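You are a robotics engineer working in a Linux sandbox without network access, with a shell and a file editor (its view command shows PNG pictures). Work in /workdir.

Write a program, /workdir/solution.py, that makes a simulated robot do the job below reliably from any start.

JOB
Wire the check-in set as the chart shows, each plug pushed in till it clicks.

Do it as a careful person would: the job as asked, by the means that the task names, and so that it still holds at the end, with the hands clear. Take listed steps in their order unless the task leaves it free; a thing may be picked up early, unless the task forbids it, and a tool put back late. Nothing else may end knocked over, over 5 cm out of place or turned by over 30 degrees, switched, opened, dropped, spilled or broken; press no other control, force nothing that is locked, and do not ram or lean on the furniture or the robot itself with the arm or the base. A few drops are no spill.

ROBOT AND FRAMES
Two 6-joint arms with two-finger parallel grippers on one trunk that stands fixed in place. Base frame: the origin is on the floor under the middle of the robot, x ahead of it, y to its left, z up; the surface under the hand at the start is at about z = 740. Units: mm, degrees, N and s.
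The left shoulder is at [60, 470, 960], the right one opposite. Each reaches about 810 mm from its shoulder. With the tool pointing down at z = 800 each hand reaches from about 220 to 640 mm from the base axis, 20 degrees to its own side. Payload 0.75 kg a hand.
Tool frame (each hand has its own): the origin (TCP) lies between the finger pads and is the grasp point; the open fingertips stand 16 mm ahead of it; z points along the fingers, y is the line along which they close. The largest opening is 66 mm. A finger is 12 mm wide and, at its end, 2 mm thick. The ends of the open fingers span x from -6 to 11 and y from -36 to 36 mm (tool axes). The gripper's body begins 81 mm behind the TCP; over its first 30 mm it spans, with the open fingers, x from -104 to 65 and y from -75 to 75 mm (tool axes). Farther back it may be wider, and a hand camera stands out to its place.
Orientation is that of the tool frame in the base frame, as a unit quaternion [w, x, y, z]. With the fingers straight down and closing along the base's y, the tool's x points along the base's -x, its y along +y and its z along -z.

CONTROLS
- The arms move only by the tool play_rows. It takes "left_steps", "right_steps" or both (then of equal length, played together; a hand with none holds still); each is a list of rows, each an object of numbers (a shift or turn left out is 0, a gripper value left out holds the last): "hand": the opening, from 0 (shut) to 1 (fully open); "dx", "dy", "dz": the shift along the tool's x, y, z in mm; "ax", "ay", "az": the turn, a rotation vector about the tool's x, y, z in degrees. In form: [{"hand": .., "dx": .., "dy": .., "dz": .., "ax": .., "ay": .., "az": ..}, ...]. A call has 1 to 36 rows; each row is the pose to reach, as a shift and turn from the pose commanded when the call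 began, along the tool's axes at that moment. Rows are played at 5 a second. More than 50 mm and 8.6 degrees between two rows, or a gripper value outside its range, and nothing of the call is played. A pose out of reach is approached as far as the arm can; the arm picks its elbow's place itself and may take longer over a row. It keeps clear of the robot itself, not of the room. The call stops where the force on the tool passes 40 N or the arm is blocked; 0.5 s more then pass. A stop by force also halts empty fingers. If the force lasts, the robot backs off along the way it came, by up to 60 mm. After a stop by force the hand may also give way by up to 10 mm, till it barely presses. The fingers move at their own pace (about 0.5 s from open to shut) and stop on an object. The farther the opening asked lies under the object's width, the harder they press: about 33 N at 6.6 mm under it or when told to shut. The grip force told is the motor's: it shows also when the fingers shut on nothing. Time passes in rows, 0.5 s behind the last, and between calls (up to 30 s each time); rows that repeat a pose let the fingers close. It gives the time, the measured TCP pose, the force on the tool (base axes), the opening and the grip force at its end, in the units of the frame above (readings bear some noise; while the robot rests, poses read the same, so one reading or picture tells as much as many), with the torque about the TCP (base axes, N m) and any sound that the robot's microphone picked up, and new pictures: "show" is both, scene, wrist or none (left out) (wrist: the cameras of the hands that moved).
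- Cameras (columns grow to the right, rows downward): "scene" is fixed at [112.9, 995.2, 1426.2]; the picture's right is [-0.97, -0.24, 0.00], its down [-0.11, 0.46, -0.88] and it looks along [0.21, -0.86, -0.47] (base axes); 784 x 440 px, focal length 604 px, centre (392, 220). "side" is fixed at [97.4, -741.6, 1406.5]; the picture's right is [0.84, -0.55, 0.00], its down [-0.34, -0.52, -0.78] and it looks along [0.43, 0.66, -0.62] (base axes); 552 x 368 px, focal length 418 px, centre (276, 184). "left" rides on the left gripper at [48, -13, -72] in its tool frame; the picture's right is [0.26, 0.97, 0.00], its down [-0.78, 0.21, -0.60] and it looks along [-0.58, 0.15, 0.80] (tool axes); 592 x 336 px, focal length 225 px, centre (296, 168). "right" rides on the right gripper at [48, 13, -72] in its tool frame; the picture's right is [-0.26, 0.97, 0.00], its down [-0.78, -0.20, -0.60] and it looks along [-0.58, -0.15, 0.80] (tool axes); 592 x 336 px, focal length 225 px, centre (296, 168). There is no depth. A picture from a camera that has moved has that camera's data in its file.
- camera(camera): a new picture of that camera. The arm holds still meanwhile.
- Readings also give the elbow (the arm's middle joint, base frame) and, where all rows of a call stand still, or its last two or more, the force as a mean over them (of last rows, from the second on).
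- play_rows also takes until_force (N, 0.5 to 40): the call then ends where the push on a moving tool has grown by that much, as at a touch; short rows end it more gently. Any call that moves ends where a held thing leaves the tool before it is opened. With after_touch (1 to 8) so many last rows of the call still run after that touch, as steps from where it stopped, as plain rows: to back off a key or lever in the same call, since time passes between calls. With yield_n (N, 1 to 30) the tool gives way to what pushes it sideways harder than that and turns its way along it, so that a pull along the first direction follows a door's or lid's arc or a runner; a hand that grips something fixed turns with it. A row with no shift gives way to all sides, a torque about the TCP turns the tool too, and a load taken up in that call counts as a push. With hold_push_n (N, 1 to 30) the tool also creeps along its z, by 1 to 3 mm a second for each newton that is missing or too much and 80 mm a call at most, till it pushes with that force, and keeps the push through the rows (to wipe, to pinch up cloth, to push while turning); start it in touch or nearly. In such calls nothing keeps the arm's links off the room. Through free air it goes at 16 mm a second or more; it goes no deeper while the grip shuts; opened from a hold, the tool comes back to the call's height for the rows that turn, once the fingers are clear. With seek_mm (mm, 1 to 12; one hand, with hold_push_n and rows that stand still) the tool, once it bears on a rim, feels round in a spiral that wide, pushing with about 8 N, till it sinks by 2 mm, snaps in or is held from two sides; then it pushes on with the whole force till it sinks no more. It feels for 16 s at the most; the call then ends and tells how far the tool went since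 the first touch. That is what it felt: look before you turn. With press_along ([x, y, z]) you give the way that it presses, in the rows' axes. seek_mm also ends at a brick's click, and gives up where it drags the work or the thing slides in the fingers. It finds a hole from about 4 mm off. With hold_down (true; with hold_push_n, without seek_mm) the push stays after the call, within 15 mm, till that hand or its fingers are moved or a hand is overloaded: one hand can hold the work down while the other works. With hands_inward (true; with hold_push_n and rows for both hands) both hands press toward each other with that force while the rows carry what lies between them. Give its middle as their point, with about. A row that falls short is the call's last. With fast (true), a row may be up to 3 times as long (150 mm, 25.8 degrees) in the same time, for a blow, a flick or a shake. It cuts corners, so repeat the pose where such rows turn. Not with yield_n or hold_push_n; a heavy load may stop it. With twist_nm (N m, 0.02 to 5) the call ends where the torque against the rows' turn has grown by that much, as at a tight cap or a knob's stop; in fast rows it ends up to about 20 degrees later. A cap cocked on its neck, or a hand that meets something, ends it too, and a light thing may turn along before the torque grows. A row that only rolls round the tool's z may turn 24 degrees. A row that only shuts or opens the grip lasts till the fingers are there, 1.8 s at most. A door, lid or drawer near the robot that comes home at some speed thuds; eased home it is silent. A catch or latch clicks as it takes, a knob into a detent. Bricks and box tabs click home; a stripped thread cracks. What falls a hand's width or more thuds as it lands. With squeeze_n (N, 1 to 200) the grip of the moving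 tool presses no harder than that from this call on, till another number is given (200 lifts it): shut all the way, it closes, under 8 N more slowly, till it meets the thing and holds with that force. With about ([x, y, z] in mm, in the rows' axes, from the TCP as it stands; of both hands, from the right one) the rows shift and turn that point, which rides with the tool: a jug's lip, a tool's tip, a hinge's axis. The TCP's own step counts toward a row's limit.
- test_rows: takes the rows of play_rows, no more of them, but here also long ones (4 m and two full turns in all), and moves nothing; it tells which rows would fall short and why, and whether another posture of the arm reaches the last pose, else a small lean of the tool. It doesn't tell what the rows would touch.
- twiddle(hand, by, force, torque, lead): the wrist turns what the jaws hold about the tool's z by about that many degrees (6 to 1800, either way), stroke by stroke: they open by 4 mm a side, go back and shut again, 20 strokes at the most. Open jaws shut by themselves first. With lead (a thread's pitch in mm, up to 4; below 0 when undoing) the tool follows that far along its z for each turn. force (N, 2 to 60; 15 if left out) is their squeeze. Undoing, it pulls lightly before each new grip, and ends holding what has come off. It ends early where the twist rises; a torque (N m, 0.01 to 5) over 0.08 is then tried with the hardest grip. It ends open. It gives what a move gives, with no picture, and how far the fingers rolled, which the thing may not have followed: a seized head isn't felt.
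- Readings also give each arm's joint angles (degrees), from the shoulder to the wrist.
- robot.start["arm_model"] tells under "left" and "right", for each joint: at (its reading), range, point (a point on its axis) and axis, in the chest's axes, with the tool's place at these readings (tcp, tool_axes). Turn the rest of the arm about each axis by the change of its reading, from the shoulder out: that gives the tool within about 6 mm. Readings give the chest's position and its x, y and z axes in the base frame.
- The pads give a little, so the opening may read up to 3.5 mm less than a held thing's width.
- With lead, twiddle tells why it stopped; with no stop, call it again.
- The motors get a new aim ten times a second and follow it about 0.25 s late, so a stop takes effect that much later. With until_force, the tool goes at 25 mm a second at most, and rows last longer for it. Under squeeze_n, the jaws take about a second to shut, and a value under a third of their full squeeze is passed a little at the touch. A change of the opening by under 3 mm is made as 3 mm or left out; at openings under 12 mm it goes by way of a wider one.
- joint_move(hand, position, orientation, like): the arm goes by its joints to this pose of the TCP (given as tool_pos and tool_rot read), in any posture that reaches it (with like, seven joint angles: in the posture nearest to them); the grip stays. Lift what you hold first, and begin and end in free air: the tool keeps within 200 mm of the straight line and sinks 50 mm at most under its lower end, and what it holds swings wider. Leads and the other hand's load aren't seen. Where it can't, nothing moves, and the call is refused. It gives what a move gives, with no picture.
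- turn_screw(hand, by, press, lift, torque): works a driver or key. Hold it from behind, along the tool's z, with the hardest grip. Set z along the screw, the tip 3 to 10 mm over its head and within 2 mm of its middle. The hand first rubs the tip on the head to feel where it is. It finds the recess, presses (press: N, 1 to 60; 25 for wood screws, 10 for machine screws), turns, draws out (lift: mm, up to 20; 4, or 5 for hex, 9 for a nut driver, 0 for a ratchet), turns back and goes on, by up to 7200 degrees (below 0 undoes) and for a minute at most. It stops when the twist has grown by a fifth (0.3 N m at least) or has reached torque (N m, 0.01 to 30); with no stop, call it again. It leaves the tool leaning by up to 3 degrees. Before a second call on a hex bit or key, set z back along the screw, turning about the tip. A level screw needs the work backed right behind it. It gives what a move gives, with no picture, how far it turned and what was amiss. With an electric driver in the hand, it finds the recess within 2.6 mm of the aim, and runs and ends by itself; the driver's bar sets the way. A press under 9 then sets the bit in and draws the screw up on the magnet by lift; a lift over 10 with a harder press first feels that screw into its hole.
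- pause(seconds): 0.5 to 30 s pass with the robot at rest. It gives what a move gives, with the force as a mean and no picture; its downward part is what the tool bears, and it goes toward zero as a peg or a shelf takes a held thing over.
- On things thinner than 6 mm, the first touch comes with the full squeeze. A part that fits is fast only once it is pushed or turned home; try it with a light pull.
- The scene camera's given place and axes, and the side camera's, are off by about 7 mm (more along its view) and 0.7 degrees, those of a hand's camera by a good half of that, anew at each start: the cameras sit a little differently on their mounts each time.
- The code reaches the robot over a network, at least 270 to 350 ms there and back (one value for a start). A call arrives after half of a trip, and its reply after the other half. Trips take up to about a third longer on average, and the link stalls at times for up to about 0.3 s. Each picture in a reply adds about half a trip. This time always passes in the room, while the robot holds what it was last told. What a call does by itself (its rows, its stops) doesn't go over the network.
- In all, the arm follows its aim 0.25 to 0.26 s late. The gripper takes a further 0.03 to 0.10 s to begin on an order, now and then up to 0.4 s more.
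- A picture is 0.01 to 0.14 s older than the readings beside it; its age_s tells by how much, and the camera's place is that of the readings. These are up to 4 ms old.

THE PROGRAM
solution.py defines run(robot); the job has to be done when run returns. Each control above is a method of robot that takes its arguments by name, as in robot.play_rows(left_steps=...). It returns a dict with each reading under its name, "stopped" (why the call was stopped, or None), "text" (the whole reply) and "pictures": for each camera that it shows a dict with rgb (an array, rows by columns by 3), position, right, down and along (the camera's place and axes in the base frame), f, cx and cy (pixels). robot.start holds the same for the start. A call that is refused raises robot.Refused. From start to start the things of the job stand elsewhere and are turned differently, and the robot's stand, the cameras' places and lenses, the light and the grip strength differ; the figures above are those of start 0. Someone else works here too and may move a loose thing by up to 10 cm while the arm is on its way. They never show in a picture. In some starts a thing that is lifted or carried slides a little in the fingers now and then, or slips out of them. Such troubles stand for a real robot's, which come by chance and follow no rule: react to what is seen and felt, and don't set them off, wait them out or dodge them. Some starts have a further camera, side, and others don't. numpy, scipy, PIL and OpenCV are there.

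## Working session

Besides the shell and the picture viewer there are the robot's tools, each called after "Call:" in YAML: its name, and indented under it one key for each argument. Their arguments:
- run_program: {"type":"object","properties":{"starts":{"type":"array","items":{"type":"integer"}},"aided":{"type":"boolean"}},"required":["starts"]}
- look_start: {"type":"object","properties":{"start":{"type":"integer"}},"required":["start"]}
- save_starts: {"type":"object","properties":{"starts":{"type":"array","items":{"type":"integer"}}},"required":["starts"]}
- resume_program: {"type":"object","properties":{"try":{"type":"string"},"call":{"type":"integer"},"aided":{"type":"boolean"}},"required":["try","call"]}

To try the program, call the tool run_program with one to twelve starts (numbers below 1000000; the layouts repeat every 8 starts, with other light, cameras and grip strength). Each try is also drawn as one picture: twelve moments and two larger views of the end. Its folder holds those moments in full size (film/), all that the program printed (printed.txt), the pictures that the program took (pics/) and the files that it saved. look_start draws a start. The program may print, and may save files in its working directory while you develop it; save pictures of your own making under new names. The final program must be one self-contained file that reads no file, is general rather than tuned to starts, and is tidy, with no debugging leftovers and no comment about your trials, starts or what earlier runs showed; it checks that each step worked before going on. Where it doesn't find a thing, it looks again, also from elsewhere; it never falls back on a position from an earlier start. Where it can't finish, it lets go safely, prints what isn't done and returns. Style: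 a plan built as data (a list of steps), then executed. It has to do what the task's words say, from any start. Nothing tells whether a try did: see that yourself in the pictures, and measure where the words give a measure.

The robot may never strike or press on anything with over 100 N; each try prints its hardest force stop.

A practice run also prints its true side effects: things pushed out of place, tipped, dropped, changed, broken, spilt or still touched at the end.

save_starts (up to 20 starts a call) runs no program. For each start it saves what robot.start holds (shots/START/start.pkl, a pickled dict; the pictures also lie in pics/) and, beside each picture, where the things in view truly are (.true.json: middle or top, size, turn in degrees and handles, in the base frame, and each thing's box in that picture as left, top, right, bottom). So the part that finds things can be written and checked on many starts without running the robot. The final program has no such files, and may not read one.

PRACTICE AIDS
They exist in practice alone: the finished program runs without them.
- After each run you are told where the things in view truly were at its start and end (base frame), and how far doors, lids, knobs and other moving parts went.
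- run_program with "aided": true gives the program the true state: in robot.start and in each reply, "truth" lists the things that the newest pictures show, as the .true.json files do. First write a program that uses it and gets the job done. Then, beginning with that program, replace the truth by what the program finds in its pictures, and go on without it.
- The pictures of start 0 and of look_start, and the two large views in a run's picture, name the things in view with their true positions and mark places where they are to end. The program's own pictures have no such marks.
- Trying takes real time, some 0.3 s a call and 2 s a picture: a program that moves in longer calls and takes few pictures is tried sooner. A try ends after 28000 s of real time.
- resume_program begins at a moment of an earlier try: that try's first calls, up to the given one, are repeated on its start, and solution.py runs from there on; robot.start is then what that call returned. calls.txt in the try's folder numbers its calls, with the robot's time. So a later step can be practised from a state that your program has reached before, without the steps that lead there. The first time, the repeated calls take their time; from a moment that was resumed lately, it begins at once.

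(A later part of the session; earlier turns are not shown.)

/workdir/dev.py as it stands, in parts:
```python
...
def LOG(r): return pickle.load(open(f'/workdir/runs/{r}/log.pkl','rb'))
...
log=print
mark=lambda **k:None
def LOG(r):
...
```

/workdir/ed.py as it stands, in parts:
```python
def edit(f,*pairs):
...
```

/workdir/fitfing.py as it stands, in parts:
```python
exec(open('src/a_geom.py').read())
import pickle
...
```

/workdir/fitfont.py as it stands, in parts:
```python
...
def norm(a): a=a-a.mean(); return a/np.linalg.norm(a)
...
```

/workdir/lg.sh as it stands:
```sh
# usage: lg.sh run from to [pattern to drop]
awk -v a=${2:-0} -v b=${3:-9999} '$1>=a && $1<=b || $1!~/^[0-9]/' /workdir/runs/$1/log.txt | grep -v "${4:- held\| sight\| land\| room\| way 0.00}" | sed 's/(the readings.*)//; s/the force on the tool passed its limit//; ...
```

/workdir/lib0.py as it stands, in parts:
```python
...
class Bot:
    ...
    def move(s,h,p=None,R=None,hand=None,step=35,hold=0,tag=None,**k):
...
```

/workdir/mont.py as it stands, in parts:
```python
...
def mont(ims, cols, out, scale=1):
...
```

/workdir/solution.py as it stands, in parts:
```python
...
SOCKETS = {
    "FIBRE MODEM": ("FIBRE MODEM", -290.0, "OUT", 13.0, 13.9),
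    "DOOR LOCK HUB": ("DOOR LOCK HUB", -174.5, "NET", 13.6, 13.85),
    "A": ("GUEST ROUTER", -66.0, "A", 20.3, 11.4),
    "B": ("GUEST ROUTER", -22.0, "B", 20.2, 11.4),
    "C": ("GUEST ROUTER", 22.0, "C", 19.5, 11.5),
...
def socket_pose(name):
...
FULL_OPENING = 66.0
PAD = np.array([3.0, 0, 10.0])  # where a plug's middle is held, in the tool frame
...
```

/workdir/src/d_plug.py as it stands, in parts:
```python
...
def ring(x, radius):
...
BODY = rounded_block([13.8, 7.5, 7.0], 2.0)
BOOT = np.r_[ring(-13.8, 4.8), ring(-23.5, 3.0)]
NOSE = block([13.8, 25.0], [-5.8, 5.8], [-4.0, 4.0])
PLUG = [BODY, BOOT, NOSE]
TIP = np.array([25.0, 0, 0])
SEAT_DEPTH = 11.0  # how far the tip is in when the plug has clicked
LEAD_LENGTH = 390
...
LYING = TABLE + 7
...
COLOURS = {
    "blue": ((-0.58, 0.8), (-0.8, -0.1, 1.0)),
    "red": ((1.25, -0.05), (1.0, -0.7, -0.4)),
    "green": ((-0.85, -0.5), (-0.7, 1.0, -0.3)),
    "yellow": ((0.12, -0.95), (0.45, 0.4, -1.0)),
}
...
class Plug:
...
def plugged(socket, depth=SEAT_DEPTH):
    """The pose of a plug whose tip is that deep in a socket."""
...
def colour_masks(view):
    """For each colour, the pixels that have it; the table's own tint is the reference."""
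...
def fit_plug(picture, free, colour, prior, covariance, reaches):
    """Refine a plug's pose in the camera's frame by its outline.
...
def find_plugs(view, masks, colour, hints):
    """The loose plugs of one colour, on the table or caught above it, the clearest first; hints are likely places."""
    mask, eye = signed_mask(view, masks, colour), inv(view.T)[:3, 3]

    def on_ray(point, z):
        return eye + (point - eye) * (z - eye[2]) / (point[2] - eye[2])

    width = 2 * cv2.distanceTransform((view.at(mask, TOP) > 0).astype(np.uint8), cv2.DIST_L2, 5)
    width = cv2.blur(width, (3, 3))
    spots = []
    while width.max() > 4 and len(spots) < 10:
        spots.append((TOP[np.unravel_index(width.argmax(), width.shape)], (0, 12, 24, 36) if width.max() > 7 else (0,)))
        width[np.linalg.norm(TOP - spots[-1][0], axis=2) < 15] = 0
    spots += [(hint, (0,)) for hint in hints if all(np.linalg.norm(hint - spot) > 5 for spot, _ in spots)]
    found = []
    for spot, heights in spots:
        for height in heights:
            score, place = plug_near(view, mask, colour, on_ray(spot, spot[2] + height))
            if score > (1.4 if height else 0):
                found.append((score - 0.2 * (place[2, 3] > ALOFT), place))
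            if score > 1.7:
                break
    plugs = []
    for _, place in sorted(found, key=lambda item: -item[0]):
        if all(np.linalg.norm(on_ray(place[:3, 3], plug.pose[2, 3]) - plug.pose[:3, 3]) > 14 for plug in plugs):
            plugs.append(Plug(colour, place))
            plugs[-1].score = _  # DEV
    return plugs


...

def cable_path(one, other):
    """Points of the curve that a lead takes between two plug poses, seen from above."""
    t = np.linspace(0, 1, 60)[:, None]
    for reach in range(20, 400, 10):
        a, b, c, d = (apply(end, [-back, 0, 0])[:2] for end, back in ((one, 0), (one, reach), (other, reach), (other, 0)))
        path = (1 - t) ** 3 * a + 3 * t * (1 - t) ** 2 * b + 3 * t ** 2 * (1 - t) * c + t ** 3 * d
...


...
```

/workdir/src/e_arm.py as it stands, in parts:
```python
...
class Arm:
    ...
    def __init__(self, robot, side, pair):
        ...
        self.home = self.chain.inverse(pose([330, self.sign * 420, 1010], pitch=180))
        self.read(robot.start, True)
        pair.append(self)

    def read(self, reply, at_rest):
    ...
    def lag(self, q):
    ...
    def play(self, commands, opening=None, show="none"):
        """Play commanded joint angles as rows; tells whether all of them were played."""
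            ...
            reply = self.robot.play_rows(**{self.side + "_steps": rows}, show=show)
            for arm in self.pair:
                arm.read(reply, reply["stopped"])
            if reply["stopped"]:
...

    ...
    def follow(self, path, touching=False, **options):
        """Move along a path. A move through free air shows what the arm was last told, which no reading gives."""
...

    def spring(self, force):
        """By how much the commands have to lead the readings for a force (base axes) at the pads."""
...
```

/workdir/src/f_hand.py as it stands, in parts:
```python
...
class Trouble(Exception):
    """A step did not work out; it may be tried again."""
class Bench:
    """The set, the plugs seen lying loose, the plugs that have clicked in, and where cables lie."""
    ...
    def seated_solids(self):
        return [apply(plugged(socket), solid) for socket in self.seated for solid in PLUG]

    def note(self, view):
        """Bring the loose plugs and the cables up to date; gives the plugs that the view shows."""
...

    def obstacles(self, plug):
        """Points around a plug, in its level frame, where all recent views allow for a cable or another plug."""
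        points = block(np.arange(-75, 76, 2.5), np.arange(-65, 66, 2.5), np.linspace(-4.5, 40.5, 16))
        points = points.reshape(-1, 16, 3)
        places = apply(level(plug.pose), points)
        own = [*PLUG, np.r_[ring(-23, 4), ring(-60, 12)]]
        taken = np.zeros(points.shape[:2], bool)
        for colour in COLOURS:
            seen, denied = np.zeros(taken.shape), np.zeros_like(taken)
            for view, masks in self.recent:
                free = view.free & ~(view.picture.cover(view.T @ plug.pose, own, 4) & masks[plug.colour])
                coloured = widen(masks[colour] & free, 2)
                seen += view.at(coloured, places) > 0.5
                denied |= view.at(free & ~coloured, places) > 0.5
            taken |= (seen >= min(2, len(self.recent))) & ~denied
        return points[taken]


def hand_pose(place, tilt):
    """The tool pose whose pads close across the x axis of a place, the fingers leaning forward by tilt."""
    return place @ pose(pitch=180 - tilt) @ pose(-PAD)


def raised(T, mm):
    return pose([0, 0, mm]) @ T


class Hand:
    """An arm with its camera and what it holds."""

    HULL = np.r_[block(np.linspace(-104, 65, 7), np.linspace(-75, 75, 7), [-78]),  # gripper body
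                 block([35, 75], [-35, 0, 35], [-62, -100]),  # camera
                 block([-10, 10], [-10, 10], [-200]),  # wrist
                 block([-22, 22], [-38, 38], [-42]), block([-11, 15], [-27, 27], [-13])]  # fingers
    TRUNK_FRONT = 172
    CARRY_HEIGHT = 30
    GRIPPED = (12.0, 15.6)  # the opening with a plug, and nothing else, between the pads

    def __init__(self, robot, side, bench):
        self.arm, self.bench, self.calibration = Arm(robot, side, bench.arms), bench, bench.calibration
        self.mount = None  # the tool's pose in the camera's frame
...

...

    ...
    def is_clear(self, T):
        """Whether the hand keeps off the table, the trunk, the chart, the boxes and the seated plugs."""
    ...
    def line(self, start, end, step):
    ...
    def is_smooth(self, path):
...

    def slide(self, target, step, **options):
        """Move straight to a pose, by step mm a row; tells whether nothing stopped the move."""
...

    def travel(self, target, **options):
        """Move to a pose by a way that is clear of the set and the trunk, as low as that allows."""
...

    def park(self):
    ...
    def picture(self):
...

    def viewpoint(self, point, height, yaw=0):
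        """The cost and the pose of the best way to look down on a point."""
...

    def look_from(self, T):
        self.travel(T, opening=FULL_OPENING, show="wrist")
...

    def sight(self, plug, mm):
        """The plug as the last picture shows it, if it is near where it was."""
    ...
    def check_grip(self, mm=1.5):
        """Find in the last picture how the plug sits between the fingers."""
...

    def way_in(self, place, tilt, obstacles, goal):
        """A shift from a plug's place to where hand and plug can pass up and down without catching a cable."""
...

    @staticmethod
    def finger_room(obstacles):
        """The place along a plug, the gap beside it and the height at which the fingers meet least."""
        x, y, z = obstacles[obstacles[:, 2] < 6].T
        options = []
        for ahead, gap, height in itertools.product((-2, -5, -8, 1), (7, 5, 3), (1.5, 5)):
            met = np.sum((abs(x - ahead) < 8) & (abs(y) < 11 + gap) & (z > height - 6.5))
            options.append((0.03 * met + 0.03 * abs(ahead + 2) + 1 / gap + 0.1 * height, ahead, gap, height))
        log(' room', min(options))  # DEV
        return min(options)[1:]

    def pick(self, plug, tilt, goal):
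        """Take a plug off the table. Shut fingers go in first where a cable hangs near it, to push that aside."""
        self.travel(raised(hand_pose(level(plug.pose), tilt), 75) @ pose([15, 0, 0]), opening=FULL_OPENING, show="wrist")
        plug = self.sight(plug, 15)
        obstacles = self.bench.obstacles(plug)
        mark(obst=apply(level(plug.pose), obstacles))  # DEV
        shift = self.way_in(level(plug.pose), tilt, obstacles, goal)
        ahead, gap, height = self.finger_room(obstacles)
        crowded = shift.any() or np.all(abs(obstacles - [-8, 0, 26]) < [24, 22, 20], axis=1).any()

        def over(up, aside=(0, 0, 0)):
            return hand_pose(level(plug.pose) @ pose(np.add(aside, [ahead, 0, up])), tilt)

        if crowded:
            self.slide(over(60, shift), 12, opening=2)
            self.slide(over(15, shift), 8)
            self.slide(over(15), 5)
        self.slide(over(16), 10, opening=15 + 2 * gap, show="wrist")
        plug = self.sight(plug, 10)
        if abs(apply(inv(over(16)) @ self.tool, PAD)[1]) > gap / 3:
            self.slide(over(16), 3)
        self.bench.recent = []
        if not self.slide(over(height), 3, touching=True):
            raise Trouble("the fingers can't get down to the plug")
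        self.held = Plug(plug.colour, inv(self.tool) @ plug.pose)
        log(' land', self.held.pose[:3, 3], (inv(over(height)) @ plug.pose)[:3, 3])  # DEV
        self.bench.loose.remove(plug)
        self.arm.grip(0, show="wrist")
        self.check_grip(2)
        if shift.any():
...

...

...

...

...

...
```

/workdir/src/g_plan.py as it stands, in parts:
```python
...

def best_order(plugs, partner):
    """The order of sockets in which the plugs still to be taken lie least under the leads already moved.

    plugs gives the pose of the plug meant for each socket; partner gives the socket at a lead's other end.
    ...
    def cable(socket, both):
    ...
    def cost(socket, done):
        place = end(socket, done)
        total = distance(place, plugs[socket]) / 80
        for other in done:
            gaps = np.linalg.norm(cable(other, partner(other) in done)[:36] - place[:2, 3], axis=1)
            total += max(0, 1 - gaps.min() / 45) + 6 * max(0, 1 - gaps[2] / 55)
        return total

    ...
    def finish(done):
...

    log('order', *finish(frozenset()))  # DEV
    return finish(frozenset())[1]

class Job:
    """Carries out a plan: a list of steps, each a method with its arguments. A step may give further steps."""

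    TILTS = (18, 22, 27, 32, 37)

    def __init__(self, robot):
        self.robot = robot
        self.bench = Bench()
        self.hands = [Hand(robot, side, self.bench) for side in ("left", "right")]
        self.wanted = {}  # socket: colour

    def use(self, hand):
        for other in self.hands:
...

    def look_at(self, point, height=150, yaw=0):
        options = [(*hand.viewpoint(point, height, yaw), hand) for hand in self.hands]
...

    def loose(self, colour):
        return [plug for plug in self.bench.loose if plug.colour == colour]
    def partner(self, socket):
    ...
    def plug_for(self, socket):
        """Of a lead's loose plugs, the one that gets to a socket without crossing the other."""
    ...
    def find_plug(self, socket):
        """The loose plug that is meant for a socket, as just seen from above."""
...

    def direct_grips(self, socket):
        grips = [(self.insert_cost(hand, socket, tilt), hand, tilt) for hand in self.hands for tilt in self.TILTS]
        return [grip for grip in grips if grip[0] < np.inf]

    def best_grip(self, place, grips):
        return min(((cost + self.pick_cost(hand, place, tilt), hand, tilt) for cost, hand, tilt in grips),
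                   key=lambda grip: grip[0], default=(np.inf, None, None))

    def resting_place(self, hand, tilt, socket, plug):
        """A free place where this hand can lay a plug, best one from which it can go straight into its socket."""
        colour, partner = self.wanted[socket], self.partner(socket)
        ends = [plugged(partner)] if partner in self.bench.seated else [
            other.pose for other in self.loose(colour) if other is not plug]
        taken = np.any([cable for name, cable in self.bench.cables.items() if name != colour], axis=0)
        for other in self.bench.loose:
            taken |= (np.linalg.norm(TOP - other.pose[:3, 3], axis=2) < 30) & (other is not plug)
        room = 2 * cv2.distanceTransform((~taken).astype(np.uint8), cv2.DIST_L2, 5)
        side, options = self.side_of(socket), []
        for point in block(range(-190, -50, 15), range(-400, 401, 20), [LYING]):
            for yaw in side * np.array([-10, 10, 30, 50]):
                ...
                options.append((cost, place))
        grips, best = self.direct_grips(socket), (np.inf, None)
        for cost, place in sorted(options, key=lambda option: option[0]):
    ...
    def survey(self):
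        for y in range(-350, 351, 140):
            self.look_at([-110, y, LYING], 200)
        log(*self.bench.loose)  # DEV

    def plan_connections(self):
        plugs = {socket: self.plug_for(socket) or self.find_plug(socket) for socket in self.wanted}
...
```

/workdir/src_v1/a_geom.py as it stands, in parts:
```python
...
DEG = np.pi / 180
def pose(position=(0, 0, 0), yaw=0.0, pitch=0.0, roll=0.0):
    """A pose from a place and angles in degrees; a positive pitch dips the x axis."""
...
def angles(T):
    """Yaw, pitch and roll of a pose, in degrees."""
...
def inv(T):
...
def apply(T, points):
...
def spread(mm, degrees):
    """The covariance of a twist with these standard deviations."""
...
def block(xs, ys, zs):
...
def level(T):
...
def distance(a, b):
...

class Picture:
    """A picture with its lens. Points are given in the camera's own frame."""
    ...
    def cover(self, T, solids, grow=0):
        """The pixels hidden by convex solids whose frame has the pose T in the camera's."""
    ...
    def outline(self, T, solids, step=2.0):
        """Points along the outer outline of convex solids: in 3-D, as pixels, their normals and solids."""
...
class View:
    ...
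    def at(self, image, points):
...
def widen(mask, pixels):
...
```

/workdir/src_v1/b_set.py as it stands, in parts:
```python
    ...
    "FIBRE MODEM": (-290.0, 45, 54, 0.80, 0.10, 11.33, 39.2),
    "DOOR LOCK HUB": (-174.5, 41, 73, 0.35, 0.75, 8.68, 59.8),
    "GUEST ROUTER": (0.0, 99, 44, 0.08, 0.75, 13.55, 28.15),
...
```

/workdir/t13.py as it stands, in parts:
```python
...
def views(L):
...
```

```bash
cd /workdir && for r in 012_start0 011_start1 012_start2 012_start3 012_start5 012_start6; do echo == $r; grep -h 'order\|direct\|rest\|TROUBLE' runs/$r/log.txt | sed 's/  */ /g; s/np.float64//g; s/FIBRE //g; s/DOOR LOCK //g; s/NOISE //g; s/CARD //g' | cut -c1-120; done
```

```text
== 012_start0
23 order 1.31 ['B', 'D', 'A', 'WRITER', 'MODEM', 'HUB', 'C', 'METER']
24 B blue[-108.9 96.6 -34.9][-16 1 0] direct inf right 18
24 rest 0.40 [-160. -20. -34.5] -50.00
36 B blue[-161.4 -19.3 -34.7][-47 0 11] direct 0.04 right 22
52 D green[-110.7 -88.8 -35.4][36 0 -3] direct 0.35 right 18
67 A yellow[ -45. -253.6 -34.6][-53 1 2] direct 0.18 right 32
89 WRITER green[ -39. -149.5 -34.7][-18 2 7] direct 0.40 right 18
106 MODEM blue[-83.9 182.9 -35. ][22 1 -1] direct 0.04 left 22
122 HUB red[-110.9 327.4 -35. ][-31 1 4] direct 0.27 left 18
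147 C red[-144.1 228.7 -34.6][63 0 -3] direct inf right 18
147 rest 0.69 [-190. -40. -34.5] -50.00
152 TROUBLE the plug is not where it was
155 C red[-126.5 219.8 -36. ][57 0 -1] direct inf right 18
155 rest 0.69 [-190. -40. -34.5] -50.00
160 TROUBLE the plug is not where it was
163 C red[-113.9 212.7 -35.1][51 0 -2] direct inf right 18
163 rest 0.68 [-175. -40. -34.5] -50.00
170 TROUBLE the fingers don't hold the plug alone
174 C red[-74.2 180.6 -34.6][25 0 -1] direct inf right 18
174 rest 0.82 [-190. 60. -34.5] -30.00
189 C red[-166.4 39. -34.6][-73 5 0] direct 0.27 right 18
197 TROUBLE the fingers don't hold the plug alone
204 C red[-147.9 33.7 -34.6][-63 1 -1] direct 0.14 right 18
231 METER yellow[-162.7 -241.9 -34.5][-86 1 1] direct 0.16 right 22
== 011_start1
30 order 1.50 ['B', 'A', 'C', 'WRITER', 'D', 'HUB', 'MODEM', 'METER']
31 B blue[-113.1 -5.7 -34.8][10 1 1] direct 0.07 left 27
52 A yellow[-101.3 -214.8 -34.5][16 1 -2] direct inf left 18
52 rest 1.95 [-115. -40. -34.5] -10.00
63 A yellow[-108.5 -35.7 -34.5][30 1 -1] direct inf left 18
63 rest 1.17 [-160. 0. -34.5] 30.00
77 A yellow[-159. 2.8 -34.5][45 1 0] direct 0.09 left 22
101 C red[-48.3 205.5 -34.7][13 1 -2] direct 0.94 left 37
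128 WRITER green[ -74.1 -171.7 -34.7][-13 0 0] direct 0.16 right 18
152 D green[-42.2 -80.9 -34.6][19 1 -4] direct 0.04 right 22
175 HUB red[-67.9 288.3 -34.6][57 0 -1] direct 0.04 left 22
191 MODEM blue[-103.2 113.2 -34.6][26 1 -4] direct 0.17 left 18
208 METER yellow[-149.3 -261.5 -34.5][-86 2 2] direct 0.06 right 22
== 012_start2
26 order 2.53 ['B', 'C', 'D', 'A', 'WRITER', 'METER', 'HUB', 'MODEM']
27 B blue[-68.7 64.5 -35. ][ 3 3 -1] direct 0.04 left 22
44 C red[-70.9 199.2 -34.4][ 0 1 -1] direct 0.30 left 37
83 D green[-111.3 -37.6 -35.2][29 2 -5] direct 0.29 right 32
105 A yellow[-117.7 -196.8 -34.9][33 0 -2] direct inf left 18
105 rest 1.34 [-145. -20. -34.5] 10.00
116 A yellow[-143.1 -20.2 -34.6][27 0 -2] direct 0.04 left 22
139 WRITER green[ -47.2 -117.5 -34.7][3 2 0] direct 0.04 right 22
156 METER yellow[-134.5 -272.5 -34.5][-80 1 3] direct 0.04 right 22
177 HUB red[-68. 284.3 -34.7][55 0 -2] direct 0.04 left 22
241 TROUBLE the plug won't go into the socket
247 HUB red[-59. 177.9 -34.7][28 1 -2] direct 0.04 left 22
268 MODEM blue[-69.4 148.4 -36.2][23 2 1] direct 0.17 left 18
== 012_start3
25 order 0.94 ['B', 'WRITER', 'D', 'MODEM', 'HUB', 'C', 'METER', 'A']
26 B blue[-98. 64.3 -35. ][2 3 0] direct 0.46 right 37
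109 WRITER green[-106.2 -110.9 -35.1][13 2 -4] direct 0.21 right 18
124 D green[-143. -27.6 -36.1][45 1 -3] direct 0.12 right 18
148 MODEM blue[-98.9 154.8 -35.7][25 1 1] direct 0.04 left 22
168 HUB red[-189.5 289.2 -35.4][14 1 -2] direct 0.18 left 22
183 C red[-165.1 199.8 -35.3][22 0 1] direct inf right 18
183 rest 1.09 [-160. 20. -34.5] -10.00
188 TROUBLE the plug is not where it was
191 C red[-135.1 151. -34.7][-21 0 7] direct inf right 18
191 rest 0.78 [-145. -20. -34.5] -50.00
203 C red[-77. -9.6 -34.6][-27 5 1] direct 0.05 right 22
219 METER yellow[-196.3 -266.9 -35.1][-49 1 4] direct 0.04 right 22
239 A yellow[ -65.5 -161.4 -34.6][-25 3 2] direct inf left 27
239 rest 1.53 [-190. 20. -34.5] 10.00
244 TROUBLE the plug is not where it was
247 A yellow[ -54.9 -185.5 -34.6][-25 1 4] direct inf left 27
247 rest 1.57 [-190. 20. -34.5] 10.00
254 TROUBLE the fingers can't get down to the plug
257 A yellow[ -48.7 -178.2 -35. ][-35 1 4] direct inf left 27
257 rest 1.57 [-190. 20. -34.5] 10.00
262 TROUBLE the plug is not where it was
265 A yellow[ -34.2 -167.8 -35.2][-44 2 2] direct inf left 27
265 rest 1.57 [-190. 20. -34.5] 10.00
277 A yellow[-164.6 25.5 -34.5][ 2 3 -3] direct 0.22 left 32
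283 TROUBLE the plug is not where it was
286 A yellow[-170.5 42.4 -33.7][15 -1 9] direct 0.23 left 32
== 012_start5
27 order 4.33 ['WRITER', 'MODEM', 'METER', 'A', 'D', 'B', 'C', 'HUB']
28 WRITER green[-54.6 -45.3 -34.6][-3 1 -1] direct 0.57 right 32
47 MODEM blue[-89.9 -33.9 -34.7][ 8 1 -7] direct 0.25 left 18
79 METER yellow[-118.4 -281.8 -34.7][27 0 -2] direct 0.36 right 18
107 A yellow[-158.1 -199.9 -35.6][20 0 -2] direct inf left 18
107 rest 0.61 [-160. 20. -34.5] 50.00
114 TROUBLE the fingers don't hold the plug alone
119 A yellow[-156.8 -163.8 -34.6][46 0 0] direct inf left 18
119 rest 0.55 [-175. 20. -34.5] 50.00
135 A yellow[-170.7 22.1 -34.6][92 -1 -2] direct 0.32 left 22
155 D green[-63.1 41.8 -34.6][35 2 -1] direct 1.00 right 37
161 TROUBLE the plug is not where it was
165 D green[-86.9 54.2 -34.6][47 0 -2] direct 0.46 right 37
174 TROUBLE the fingers don't hold the plug alone
180 D green[-128. 64.5 -34.4][81 1 1] direct 0.46 right 37
203 B blue[-80.5 -28.9 -34.3][-61 0 10] direct 0.04 left 22
239 C red[-77.3 181.9 -34.6][-7 0 0] direct 0.28 left 22
255 HUB red[-53.6 277.3 -34.5][40 1 1] direct 0.04 left 22
== 012_start6
27 order 0.76 ['B', 'A', 'WRITER', 'METER', 'D', 'C', 'HUB', 'MODEM']
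29 B blue[-83.2 55.9 -35. ][-2 1 -2] direct 0.04 right 22
47 A yellow[-101.9 -98.8 -35.3][-6 0 0] direct 0.04 right 22
66 TROUBLE row 3 steps farther than a row can; nothing moved
74 A yellow[-53.9 62.8 -34.7][10 0 -3] direct 0.04 right 22
111 WRITER green[ -60.8 -133.2 -34.6][-12 1 -2] direct 0.64 right 37
129 METER yellow[-156.5 -267.1 -34.6][-88 1 3] direct 0.38 right 18
150 D green[-41.5 -36.3 -34.6][39 1 -2] direct 0.17 right 18
170 C red[-83.6 204.1 -35.1][-9 1 6] direct inf right 18
170 rest 1.37 [-145. 80. -34.5] -10.00
181 C red[-141.2 80.1 -34.6][-27 2 4] direct 0.13 right 22
201 HUB red[-69.7 271.1 -34.6][56 -1 -2] direct 0.06 left 27
217 MODEM blue[-78.3 146. -34.8][15 2 -2] direct 0.04 left 22
```

```bash
cd /workdir && cat > t14.py <<'E'
from t13 import *
import dev
ims=[]
for r,c in (('012_start0',202),('012_start3',277),('012_start5',161)):
    L=LOG(r)
    for i,k,v in views(L):
        if i!=c: continue
        b=Bench(); b.seated=k['seated']; b.loose=[Plug(c,P) for c,P,s in k['plugs']]
        print(r,[(c,P[:3,3],angles(P).round(),s) for c,P,s in k['plugs']])
        old=dev.plug_near
        def pn(view,mask,colour,spot):
            s,p=old(view,mask,colour,spot)
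            if s>0: print('  ',colour,spot,'%.2f'%s,p[:3,3],angles(p).round())
            return s,p
        dev.plug_near=pn; f=b.note(v); dev.plug_near=old
        z=2; x0,y0=196,20
        im=cv2.resize(v.picture.rgb[y0:y0+220,x0:x0+200,::-1].astype(np.uint8),None,fx=z,fy=z,interpolation=cv2.INTER_CUBIC)
        for p in f:
            for u in v.picture.outline(v.T@p.pose,PLUG,3)[1]: cv2.circle(im,tuple(np.round((u-[x0,y0]+.5)*z-.5).astype(int)),0,(255,0,255),-1)
        ims.append(im)
mont(ims,3,'v/a.png')
E
python3 t14.py
```

```text
012_start0 [('red', array([-146.26,   32.4 ,  -34.51]), array([-66.,   1.,   2.]), np.float64(1.8384681344032288))]
   red [-148.    38.   -34.5] 1.84 [-145.82   32.36  -35.23] [-66.   1.   2.]
   red [-146.26   32.4   -34.51] 1.82 [-146.14   32.95  -35.43] [-66.   0.   2.]
   yellow [-163.   -240.18  -22.5 ] 1.92 [-160.46 -253.03  -23.19] [-83.  -2.   3.]
012_start3 [('yellow', array([-164.61,   25.53,  -34.49]), array([ 2.,  3., -3.]), np.float64(1.3899512347185388))]
   yellow [-162.    26.   -34.5] 1.39 [-164.77   25.54  -34.22] [ 2.  3. -3.]
   yellow [-169.61   26.35  -22.5 ] 1.75 [-170.42   25.79  -22.59] [ 0. 28. -3.]
   yellow [-138.   -60.   -34.5] 1.21 [-132.43  -71.44  -33.4 ] [-56.  -3.   6.]
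   yellow [-128.   -72.   -34.5] 1.36 [-124.21  -81.47  -35.03] [-57.  -0.   4.]
012_start5 [('red', array([-76.93, 182.14, -34.56]), array([-9., -2., -2.]), np.float64(1.797901675105095)), ('green', array([-80.42,  56.11, -34.32]), array([43.,  3., -1.]), np.float64(1.7898101983591914))]
   red [-80.  178.  -34.5] 1.80 [-76.87 182.04 -34.4 ] [-9. -2. -2.]
   red [-94.  184.  -34.5] 1.80 [-76.7  182.84 -34.83] [-5.  0. -4.]
   red [-92.44 153.62 -22.5 ] 1.49 [-81.06 160.5  -27.68] [ 25.   9. -14.]
   red [-102.88  113.24  -10.5 ] 1.41 [-100.06  108.13   -7.91] [78. 13. -2.]
   red [-76.93 182.14 -34.56] 1.80 [-76.86 182.04 -34.39] [-9. -2. -2.]
   green [-72.   62.  -34.5] 1.79 [-80.8   55.7  -33.88] [43.  3. -1.]
   green [-90.   46.  -34.5] 1.19 [-87.72  50.1  -28.32] [40.  5. -3.]
   green [-80.42  56.11 -34.32] 1.79 [-80.88  55.64 -33.8 ] [43.  3. -1.]
```

View /workdir/v/a.png

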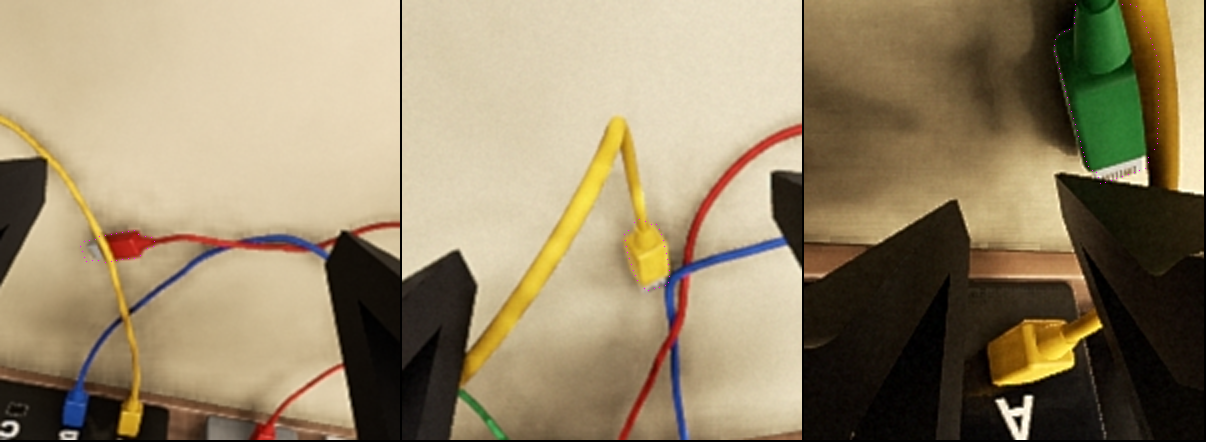

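```bash
cd /workdir && cat > /tmp/e.py <<'E'
import sys; sys.path.insert(0,'/workdir')
from ed import edit
edit('d_plug.py',("score > (1.4 if height else 0)","score > (1.6 if height else 0)"),
('def cable_path(one, other):','''def looks_seated(view, socket, colour):
    """Whether a view shows a plug of that colour all the way in a socket."""
    expected = view.T @ plugged(socket)
    T, _, share = fit_plug(view.picture, view.free, colour, expected, spread([5, 1, 0.7], 2), (6, 4, 2, 2))
    core = apply(plugged(socket), block([-8, 0, 8], [-3, 3], [0]))
    filled = view.at(colour_masks(view)[colour], core).mean()
    log(' seat', socket, filled, share, (inv(expected) @ T)[:3, 3])  # DEV
    return filled > 0.6 and share > 0.45 and (inv(expected) @ T)[0, 3] > -3.5


def cable_path(one, other):'''))
edit('a_geom.py',('class Picture:','''def cheapest(options, surcharge=lambda choice: 0):
    """The best of (cost, choice) pairs, or (inf, None). The surcharge is reckoned only where it can matter."""
    best = np.inf, None
    for cost, choice in sorted(options, key=lambda option: option[0]):
        if cost >= best[0]:
            break
        best = min(best, (cost + surcharge(choice), choice), key=lambda option: option[0])
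    return best


class Picture:'''))
edit('e_arm.py',('    def spring(self, force):',None,'''    def press(self, force, **options):
        """Lead the readings by as much as the soft joints need for a force (base axes) at the pads."""
        jacobian = self.chain.jacobian(self.q, PAD)[:3]
        most = self.MOST_LEAD / np.linalg.norm(jacobian, axis=0)
        self.heading = np.zeros(6)
        command = self.q + self.lag(self.q) + np.clip(force @ jacobian / self.STIFFNESS, -most, most)
        return self.play([(self.command + command) / 2] + [command] * 4, **options)


'''),
("        self.read(robot.start, True)\n","        self.clicks = 0\n        self.read(robot.start, True)\n"),
("""            for arm in self.pair:
""","""            self.clicks += any(sound in str(reply.get("heard")) for sound in ("snap", "click"))
            for arm in self.pair:
"""))
edit('f_hand.py',
('''        return [apply(plugged(socket), solid) for socket in self.seated for solid in PLUG]
''','''        return [apply(plugged(socket), solid) for socket in self.seated for solid in (*PLUG, STUB)]
'''),
('    def obstacles(self, plug):','class Hand:','''    def obstacles(self, plug):
        """The points around a plug at which all recent views allow for a cable or another plug."""
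        points = block(np.arange(-95, 76, 2.5), np.arange(-65, 66, 2.5), np.linspace(-4.5, 40.5, 16))
        points = apply(level(plug.pose), points).reshape(-1, 16, 3)
        own = [*PLUG, np.r_[ring(-23, 4), ring(-70, 14)]]
        taken = np.zeros(points.shape[:2], bool)
        for colour in COLOURS:
            seen, denied = np.zeros(taken.shape), np.zeros_like(taken)
            for view, masks in self.recent:
                free = view.free & ~(view.picture.cover(view.T @ plug.pose, own, 4) & masks[plug.colour])
                coloured = widen(masks[colour] & free, 2)
                seen += view.at(coloured, points) > 0.5
                denied |= view.at(free & ~coloured, points) > 0.5
            taken |= (seen >= min(2, len(self.recent))) & ~denied
        return points[taken]


def raised(T, mm):
    return pose([0, 0, mm]) @ T


def within(points, middle, half_sizes):
    return np.all(abs(points - middle) < half_sizes, axis=1)


@dataclass
class Grip:
    """Which hand takes a plug, how far the fingers lean forward, and where along the lead and how turned they close."""

    hand: object
    tilt: float
    ahead: float = 0
    turn: float = 0

    def site(self, place):
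        return level(place) @ pose([self.ahead, 0, 0], self.turn)

    def tool(self, place, shift=(0, 0, 0)):
        """The tool's pose for a plug at a place, shifted in the frame of the site."""
        dip = angles(place @ pose(yaw=self.turn))[1]
        return self.site(place) @ pose(shift, pitch=180 - self.tilt + dip * (abs(dip) > 10)) @ pose(-PAD)

    def strain(self, place, shifts=((0, 0, 1), (0, 0, 70))):
        return max(self.hand.strain(self.tool(place, shift)) for shift in shifts)


'''),
("                 block([-22, 22], [-38, 38], [-42]), block([-11, 15], [-27, 27], [-13])]  # fingers\n",
"                 block([-31], [-38, 0, 38], [-60]), block([-27, 22], [-38, 0, 38], [-42]),  # knuckles\n                 block([-11, 15], [-27, 27], [-13])]  # fingers\n"),
("    GRIPPED = (12.0, 15.6)  # the opening with a plug, and nothing else, between the pads\n",
 "    GRIPPED = (12.0, 15.6)  # the opening with a plug, and nothing else, between the pads\n"
 "    AIMS = ((0, 0.4), (0, 0.4), (0, 1.5), (1.2, 0.6), (-1.2, 0.6), (0, -1))  # to the left and up, try by try\n"
 "    PUSHES = ((0.8, 12), (2.5, 18), (4.2, 24), (5, 29), (5, 34))  # once the tip is this deep, this force\n"),
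('    def slide(self, target, step, **options):','    def travel(','''    def slide(self, *legs, **options):
        """Move along straight legs, each a pose and the mm for a row; tells whether nothing stopped the move."""
        path, start = [], self.tool
        for target, step in legs:
            path, start = path + self.line(start, target, step), target
        if not self.is_smooth(path) or min(q[2] for q in path) < 3 * DEG:
            raise Trouble("the arm can't go that way")
        return self.arm.follow(path, **options)

'''),
('    def viewpoint(self','    def look_from','''    def viewpoint(self, point, height):
        """The cost and the pose of the best way to look down on a point."""
        return cheapest([(abs(turn) / 100 + abs(tilt) / 40,
                          pose(point, turn, 180 - tilt) @ pose([0.45 * height - 15, 0, -height]))
                         for turn in (0, 30, -30, 60, -60) for tilt in (0, 15, 30, -15)], self.strain)

'''),
('    def way_in(self',None,'''    @staticmethod
    def way_in(plug, grip, obstacles, goal):
        """A shift from a grip's site to where hand and plug can pass up and down without catching a cable."""
        site = grip.site(plug.pose)
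        above = obstacles[obstacles[:, 2] > 6, :2]
        toward = apply(inv(site), goal)
        options = []
        for shift in block(range(-40, 41, 5), range(-35, 36, 5), [0]):
            room = np.linalg.norm(np.maximum(abs(above - shift[:2] - [2, 0]) - [23, 9], 0), axis=1).min(initial=9)
            trodden = within(obstacles, [shift[0] - 2, 0, 9], [9, 14, 6]).sum()
            way = np.linalg.norm(shift) - 0.3 * shift @ toward / np.linalg.norm(toward) + 0.2 * shift[0]
            if not shift.any() or (apply(plug.pose, TIP) + site[:3, :3] @ shift)[0] < -8:
                options.append((1.5 * max(0, 1 - room / 6) + min(trodden / 20, 1) + way / 50, shift))
        _, shift = cheapest(options, lambda shift: shift.any() and grip.strain(
            plug.pose, shift + block([0], [0], [5, 30, 60])) / 10)
        log(' way', _, shift, len(above))  # DEV
        return shift

    @staticmethod
    def finger_room(obstacles):
        """The place along a plug, the gap beside it and the height at which the fingers meet least."""
        options = []
        for ahead, gap, height in itertools.product((-2, -5, -8, 1), (7, 5, 3), (0.7, 4.5)):
            met = within(obstacles, [ahead, 0, height / 2], [8, 11 + gap, 6 - height / 2]).sum()
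            options.append((0.03 * met + 0.03 * abs(ahead + 2) + 1 / gap + 0.1 * height, ahead, gap, height))
        log(' room', min(options))  # DEV
        return min(options)[1:]

    def scout(self, plug, grip):
        """Look at a plug from close by, and from the side too if something lies near. Gives it and the obstacles."""
        above = grip.tool(plug.pose, [-15, 0, 70])
        self.travel(above if self.strain(above) < np.inf else grip.tool(plug.pose, [0, 0, 70]),
                    opening=FULL_OPENING, show="wrist")
        plug = self.sight(plug, 15)
        if within(apply(inv(grip.site(plug.pose)), self.bench.obstacles(plug)), 0, [36, 24, 50]).any():
            _, aside = cheapest([(0, grip.tool(plug.pose, [0, left, 75])) for left in (-55, 55)], self.strain)
            if aside is not None:
                self.travel(aside, show="wrist")
                plug = self.sight(plug, 15)
        obstacles = self.bench.obstacles(plug)
        mark(obst=obstacles)  # DEV
        return plug, apply(inv(grip.site(plug.pose)), obstacles)

    def pick(self, plug, grip, goal):
        """Take a plug off the table.

        Where cables are near, shut fingers come in from the side to push away what hangs above the plug,
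        and then open fingers run along it to push off what lies across it.
        """
        plug, obstacles = self.scout(plug, grip)
        shift = self.way_in(plug, grip, obstacles, goal)
        ahead, gap, height = self.finger_room(obstacles)

        def over(up, along=0, left=0):
            return grip.tool(plug.pose, [ahead + along, left, up])

        along, left, _ = shift
        if shift.any() or within(obstacles, [-8, 0, 26], [24, 22, 20]).any():
            self.slide((over(65, along, left), 12), (over(21, along, left), 8), opening=2)
            self.slide((over(21, along), 5))
            self.arm.grip(15 + 2 * gap)
        else:
            self.slide((over(60), 20), opening=15 + 2 * gap)
        self.slide((over(17, along), 10), show="wrist")
        plug = self.sight(plug, 14)
        if abs(apply(inv(over(17)) @ self.tool, PAD)[1]) > gap / 3:
            self.slide((over(17, along), 3))
        self.bench.recent = []
        if along:
            self.slide((over(11, along), 3), (over(11), 5), touching=True, show="wrist")
            plug = self.sight(plug, 14)
        if not self.slide((over(height), 3), touching=True):
            raise Trouble("the fingers can't get down to the plug")
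        self.held = Plug(plug.colour, inv(self.tool) @ plug.pose)
        log(' land', self.held.pose[:3, 3], (inv(over(height)) @ plug.pose)[:3, 3])  # DEV
        self.bench.loose.remove(plug)
        self.bench.recent = []
        self.arm.grip(0, show="wrist")
        log(' opening', self.arm.opening)  # DEV
        if not grip.ahead and not grip.turn:
            self.check_grip(2)
        self.slide((over(height + 5, along, left), 6), (over(self.CARRY_HEIGHT - LYING, along, left), 10))

    def let_go(self):
        """Open the fingers a little and lift them clear."""
        self.arm.grip(max(26, self.arm.opening))
        self.held = None
        if self.tool[2, 3] < 45:
            self.slide((raised(self.tool, 50 - self.tool[2, 3]), 10))

    def put_down(self, place):
        target = place @ inv(self.held.pose)
        self.travel(raised(target, self.CARRY_HEIGHT - target[2, 3]))
        self.slide((raised(target, 10), 10), (raised(target, 0.5), 3), touching=True)
        self.bench.loose.insert(0, Plug(self.held.colour, place))
        self.let_go()

    def tip_in(self, socket):
        """The depth of the held plug's tip in a socket and how far it is off to the left and up."""
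        return apply(inv(socket_pose(socket)) @ self.tool @ self.held.pose, TIP)

    def aim(self, socket, depth, offset=(0, 0)):
        return pose([0, *offset]) @ plugged(socket, depth) @ inv(self.held.pose)

    def line_up(self, socket, offset, stops):
        """Bring the tip straight up to a socket, with a look at each stop; tells whether it can go in from there."""
        for depth, step in stops:
            self.slide((self.aim(socket, depth, offset), step), show="wrist")
            self.view()
            self.check_grip(1)
            if not self.is_clear(self.aim(socket, SEAT_DEPTH)):
                log('NOTE pivot')  # DEV
                return False
        self.slide((self.aim(socket, -4, offset), 2))
        log('  lined', self.tip_in(socket))  # DEV
        return np.abs(self.tip_in(socket)[1:] - offset).max() < 4

    def press_home(self, socket, offset):
        """Push a plug in, harder and harder as long as its nose enters; tells whether it clicked."""
        clicks, inward = self.arm.clicks, self.calibration.set_pose[:3, 0]
        going = self.slide((self.aim(socket, 6, offset), 1.5), touching=True)
        log('  push', 0, self.tip_in(socket), self.arm.reply[self.arm.side + "_wrist_force"], self.arm.reply.get("heard"))  # DEV
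        for entered, force in self.PUSHES:
            depth, left, up = self.tip_in(socket)
            if self.arm.clicks > clicks or not going or depth < entered or abs(left) > 2.4 or abs(up + 0.5) > 3:
                break
            going = self.arm.press(force * inward)
            log('  push', force, self.tip_in(socket), self.arm.reply[self.arm.side + "_wrist_force"], self.arm.reply.get("heard"))  # DEV
        self.arm.press(0 * inward)
        return self.arm.clicks > clicks

    def insert(self, socket):
        """Put the held plug into a socket and let go, or else draw it back; tells whether it clicked."""
        above = (0, self.CARRY_HEIGHT - 6)
        self.travel(self.aim(socket, -26, above))
        stops = [(-20, 8), (-10, 3)]
        for offset in self.AIMS:
            if not self.line_up(socket, offset, stops):
                break
            if self.press_home(socket, offset):
                self.bench.seated[socket] = self.held.colour
                self.let_go()
                return True
            self.slide((self.aim(socket, -3), 3), (self.aim(socket, -17), 6), touching=True)
            stops = [(-9, 3)]
        self.slide((self.aim(socket, -26), 5), (self.aim(socket, -26, above), 10), touching=True)
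        return False


'''))
edit('d_plug.py',("PLUG = [BODY, BOOT, NOSE]\n","PLUG = [BODY, BOOT, NOSE]\nSTUB = np.r_[ring(-23.5, 2.3), ring(-33, 2.3), ring(-43, 2.3)]  # the first, straight piece of its cable\n"))
edit('g_plan.py',
('''        total = distance(place, plugs[socket]) / 80
''','''        total = distance(place, plugs[socket]) / 80
        if partner(socket) not in done:
            side = np.sign(plugged(socket)[1, 3] - plugged(partner(socket))[1, 3])
            total += max(0, 70 - side * (plugged(socket)[1, 3] - plugs[partner(socket)][1, 3])) / 10
'''),
('''    """The order of sockets in which the plugs still to be taken lie least under the leads already moved.
''','''    """The order of sockets in which no lead crosses itself and the plugs still to be taken lie least under others.
'''),
("    TILTS = (18, 22, 27, 32, 37)\n\n",""),
('    def look_at(self','    def loose(','''    def view_of(self, point, height):
        """A view down on a point by the hand that gets there best, or None."""
        options = [(*hand.viewpoint(point, height), hand) for hand in self.hands]
        _, best = cheapest([(cost + distance(T, hand.tool) / 1000, (hand, T)) for cost, T, hand in options if cost < np.inf])
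        return best and self.use(best[0]).look_from(best[1])

    def look_at(self, point, height):
        view = self.view_of(point, height)
        return self.bench.note(view) if view else []

'''),
('    @staticmethod\n    def pick_cost','    def resting_place','''    def direct_grips(self, socket):
        """The grips in which a plug can go into a socket, each with its cost; the best costs nothing."""
        grips = [Grip(hand, tilt) for hand in self.hands for tilt in (18, 22, 27, 32, 37)]
        costs = [grip.strain(plugged(socket), ([-39, 0, 0], [-2, 0, 0])) + abs(grip.tilt - 28) / 25 for grip in grips]
        if min(costs) == np.inf:
            raise Trouble("the socket is out of reach")
        return [(cost - min(costs), grip) for cost, grip in zip(costs, grips)]

    def shifting_grips(self, plug):
        """The grips in which a plug can be laid elsewhere: by its body, or else by its cable where that lies free."""
        obstacles, grips = apply(inv(level(plug.pose)), self.bench.obstacles(plug)), []
        for ahead in (0, -32, -44, -56):
            cost = ahead and 0.6 - ahead / 100 + min(within(obstacles, [ahead, 0, 0], [14, 18, 30]).sum() / 100, 1)
            grips += [(2.2 + cost + abs(tilt - 20) / 60 + 0.4 * (turn != 0) + abs(np.sin(turn * DEG)),
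                       Grip(hand, tilt, ahead, turn))
                      for hand in self.hands for tilt in range(-25, 36, 10) for turn in (0, 25, -25, 180, 155, -155)]
        return grips

'''),
('    def resting_place(self, hand, tilt, socket, plug):','    def resting_place(self, grip, socket, plug):'),
('''A free place where this hand can lay a plug, best''','''A free place where a plug can be laid from this grip, best'''),
('        grips, best = self.direct_grips(socket), (np.inf, None)','    # Steps','''        grips = self.direct_grips(socket)

        def handling(place):
            return grip.strain(place) + np.mean([min(cheapest(grips, lambda onward: onward.strain(sprung))[0], 6)
                                                 for sprung in (place, place @ pose([-15, 0, 0], 25 * side))])

        _, place = cheapest(options, lambda place: handling(place) if grip.strain(place) < np.inf else np.inf)
        if place is None:
            raise Trouble("there is no place to lay the plug")
        log(' rest', _, place[:3, 3], angles(place)[0])  # DEV
        return place

    def move_plug(self, socket, fumbled):
        """Put a plug into its socket, or else lay it where that can be done; fumbled lists the grips that failed."""
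        plug = self.find_plug(socket)
        direct = self.direct_grips(socket)
        _, grip = cheapest(direct + self.shifting_grips(plug),
                           lambda grip: grip.strain(plug.pose) + 2 * fumbled.count(grip.ahead))
        if grip is None:
            raise Trouble("the plug lies out of reach")
        place = None if any(grip is other for _, other in direct) else self.resting_place(grip, socket, plug)
        log(socket, plug, 'direct' if place is None else 'shift', _, grip.ahead, grip.turn, grip.hand.arm.side, grip.tilt)  # DEV
        hand = self.use(grip.hand)
        fumbled.append(grip.ahead)
        hand.pick(plug, grip, (plugged(socket) if place is None else place)[:3, 3])
        fumbled.clear()
        if place is not None:
            hand.put_down(place)
        elif not hand.insert(socket):
            grip = Grip(hand, angles(pose(pitch=180) @ hand.held.pose)[1])
            hand.put_down(self.resting_place(grip, socket, Plug(plug.colour, plugged(socket, -80))))

    def free_hands(self):
        """Lay down what a hand still holds, and lift both hands off the table."""
        for hand in self.hands:
            with contextlib.suppress(*self.setbacks):
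                if hand.held and hand.arm.opening > 2 and hand.tool[2, 3] > LYING + 20:
                    back = pose([min(0, -85 - hand.tool[0, 3]), 0, 0]) @ hand.tool
                    hand.slide((back, 8), (raised(back, LYING + 4 - apply(back, PAD)[2]), 8), touching=True)
            with contextlib.suppress(*self.setbacks):
                if hand.held or hand.tool[2, 3] < 20:
                    hand.let_go()

'''),
("        self.robot = robot\n","        self.setbacks = (Trouble, robot.Refused)\n"),
('    def plan_connections(self):',None,'''    def missing(self):
        return [socket for socket in self.wanted if socket not in self.bench.seated]

    def plan_round(self):
        """The steps that connect what is still missing and then check all of it."""
        ends = {socket: plugged(socket) for socket in self.wanted}
        for socket in self.missing():
            with contextlib.suppress(*self.setbacks):
                known = len(self.loose(self.wanted[socket])) + (self.partner(socket) in self.bench.seated) == 2
                ends[socket] = (self.plug_for(socket) if known else self.find_plug(socket)).pose
        order = best_order(ends, self.partner, frozenset(self.bench.seated))
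        return order and [(self.connect, socket) for socket in order] + [(self.inspect,)]

    def connect(self, socket):
        fumbled = []
        for _ in range(7):
            try:
                self.move_plug(socket, fumbled)
            except self.setbacks as setback:
                log('TROUBLE', setback)  # DEV
                self.reasons[socket] = setback
                self.free_hands()
            if socket in self.bench.seated:
                return

    def inspect(self):
        """Look at every plug that has clicked; one that is not home in any of several views counts as missing."""
        view = None
        for socket in [socket for socket in SOCKETS if socket in self.bench.seated]:
            for aside in (None, -60, 0, 40):
                with contextlib.suppress(*self.setbacks):
                    view = view if aside is None else self.view_of(apply(plugged(socket), [0, aside, 0]), 90)
                if view and looks_seated(view, socket, self.wanted[socket]):
                    break
            else:
                log('TROUBLE not seated', socket)  # DEV
                self.reasons[socket] = "it is not seen in its socket"
                del self.bench.seated[socket]

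    def run(self):
        left, right = self.hands
        plan = [(self.go_home, right), (self.go_home, left),
                (left.measure_mount,), (left.find_set,), (self.go_home, left),
                (right.measure_mount,), (right.find_set,),
                (self.read_the_chart,), (self.survey,),
                (self.plan_round,), (self.plan_round,), (self.plan_round,)]
        try:
            while plan:
                step, *arguments = plan.pop(0)
                plan[:0] = step(*arguments) or []
        except self.setbacks as setback:
            print(f"Not done: the wiring had to stop, as {setback}.")
        self.free_hands()
        for hand in self.hands:
            with contextlib.suppress(*self.setbacks):
                hand.park()
        for socket in self.missing():
            print(f"Not done: the {self.wanted[socket]} plug for {socket} ({self.reasons.get(socket, 'not begun')}).")
        if self.wanted and not self.missing():
            print("All eight plugs have clicked in as the chart shows.")


def run(robot):
    Job(robot).run()
'''),
("        self.wanted = {}  # socket: colour\n","        self.wanted = {}  # socket: colour\n        self.reasons = {}  # socket: what last kept its plug out of it\n"),
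("def best_order(plugs, partner):","def best_order(plugs, partner, seated):"),
("    log('order', *finish(frozenset()))  # DEV\n    return finish(frozenset())[1]","    log('order', *finish(seated))  # DEV\n    return finish(seated)[1]"),
("""            self.look_at([-110, y, LYING], 200)
""","""            with contextlib.suppress(*self.setbacks):
                self.look_at([-110, y, LYING], 200)
"""))
E
python3 /tmp/e.py && sh build.sh && python3 -m pyflakes solution.py 2>&1 | head
cat > t15.py <<'E'
from t13 import *
import dev
rows=[]
dev.log=lambda *a: rows.append(a) if a[0]==' seat' else None
for r in sys.argv[1:]:
    L=LOG(r); res=[]
    for i,k,v in views(L):
        for s,c in k['seated'].items():
            p=apply(plugged(s),BODY)
            if v.at(v.free,p).min()>.99 and 110<np.linalg.norm((v.T@plugged(s))[:3,3])<230 and inv(v.T)[2,3]>110:
                ok=looks_seated(v,s,c); res.append([ok,rows[-1][2],rows[-1][3],rows[-1][4][0]])
    res=np.array(res,float); print(r,len(res),res.mean(0),res.min(0),res.max(0),res[:,3].std())
E
python3 t15.py 012_start0 012_start2 012_start3 012_start5 012_start6
```

```text
python3.13: No module named pyflakes
012_start0 1 [1.   1.   1.   0.42] [1.   1.   1.   0.42] [1.   1.   1.   0.42] 0.0
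012_start2 2 [1.   1.   0.99 0.81] [1.   1.   0.98 0.64] [1.   1.   1.   0.99] 0.17730999944311066
012_start3 4 [1.   1.   1.   1.09] [1.   1.   1.   0.65] [1.   1.   1.   1.49] 0.3494193496056041
012_start5 4 [1.   1.   0.99 0.71] [1.   1.   0.95 0.34] [1.   1.   1.   1.02] 0.26763736821839107
012_start6 2 [1.   1.   1.   0.54] [1.   1.   1.   0.31] [1.   1.   1.   0.77] 0.23257887867976734
```

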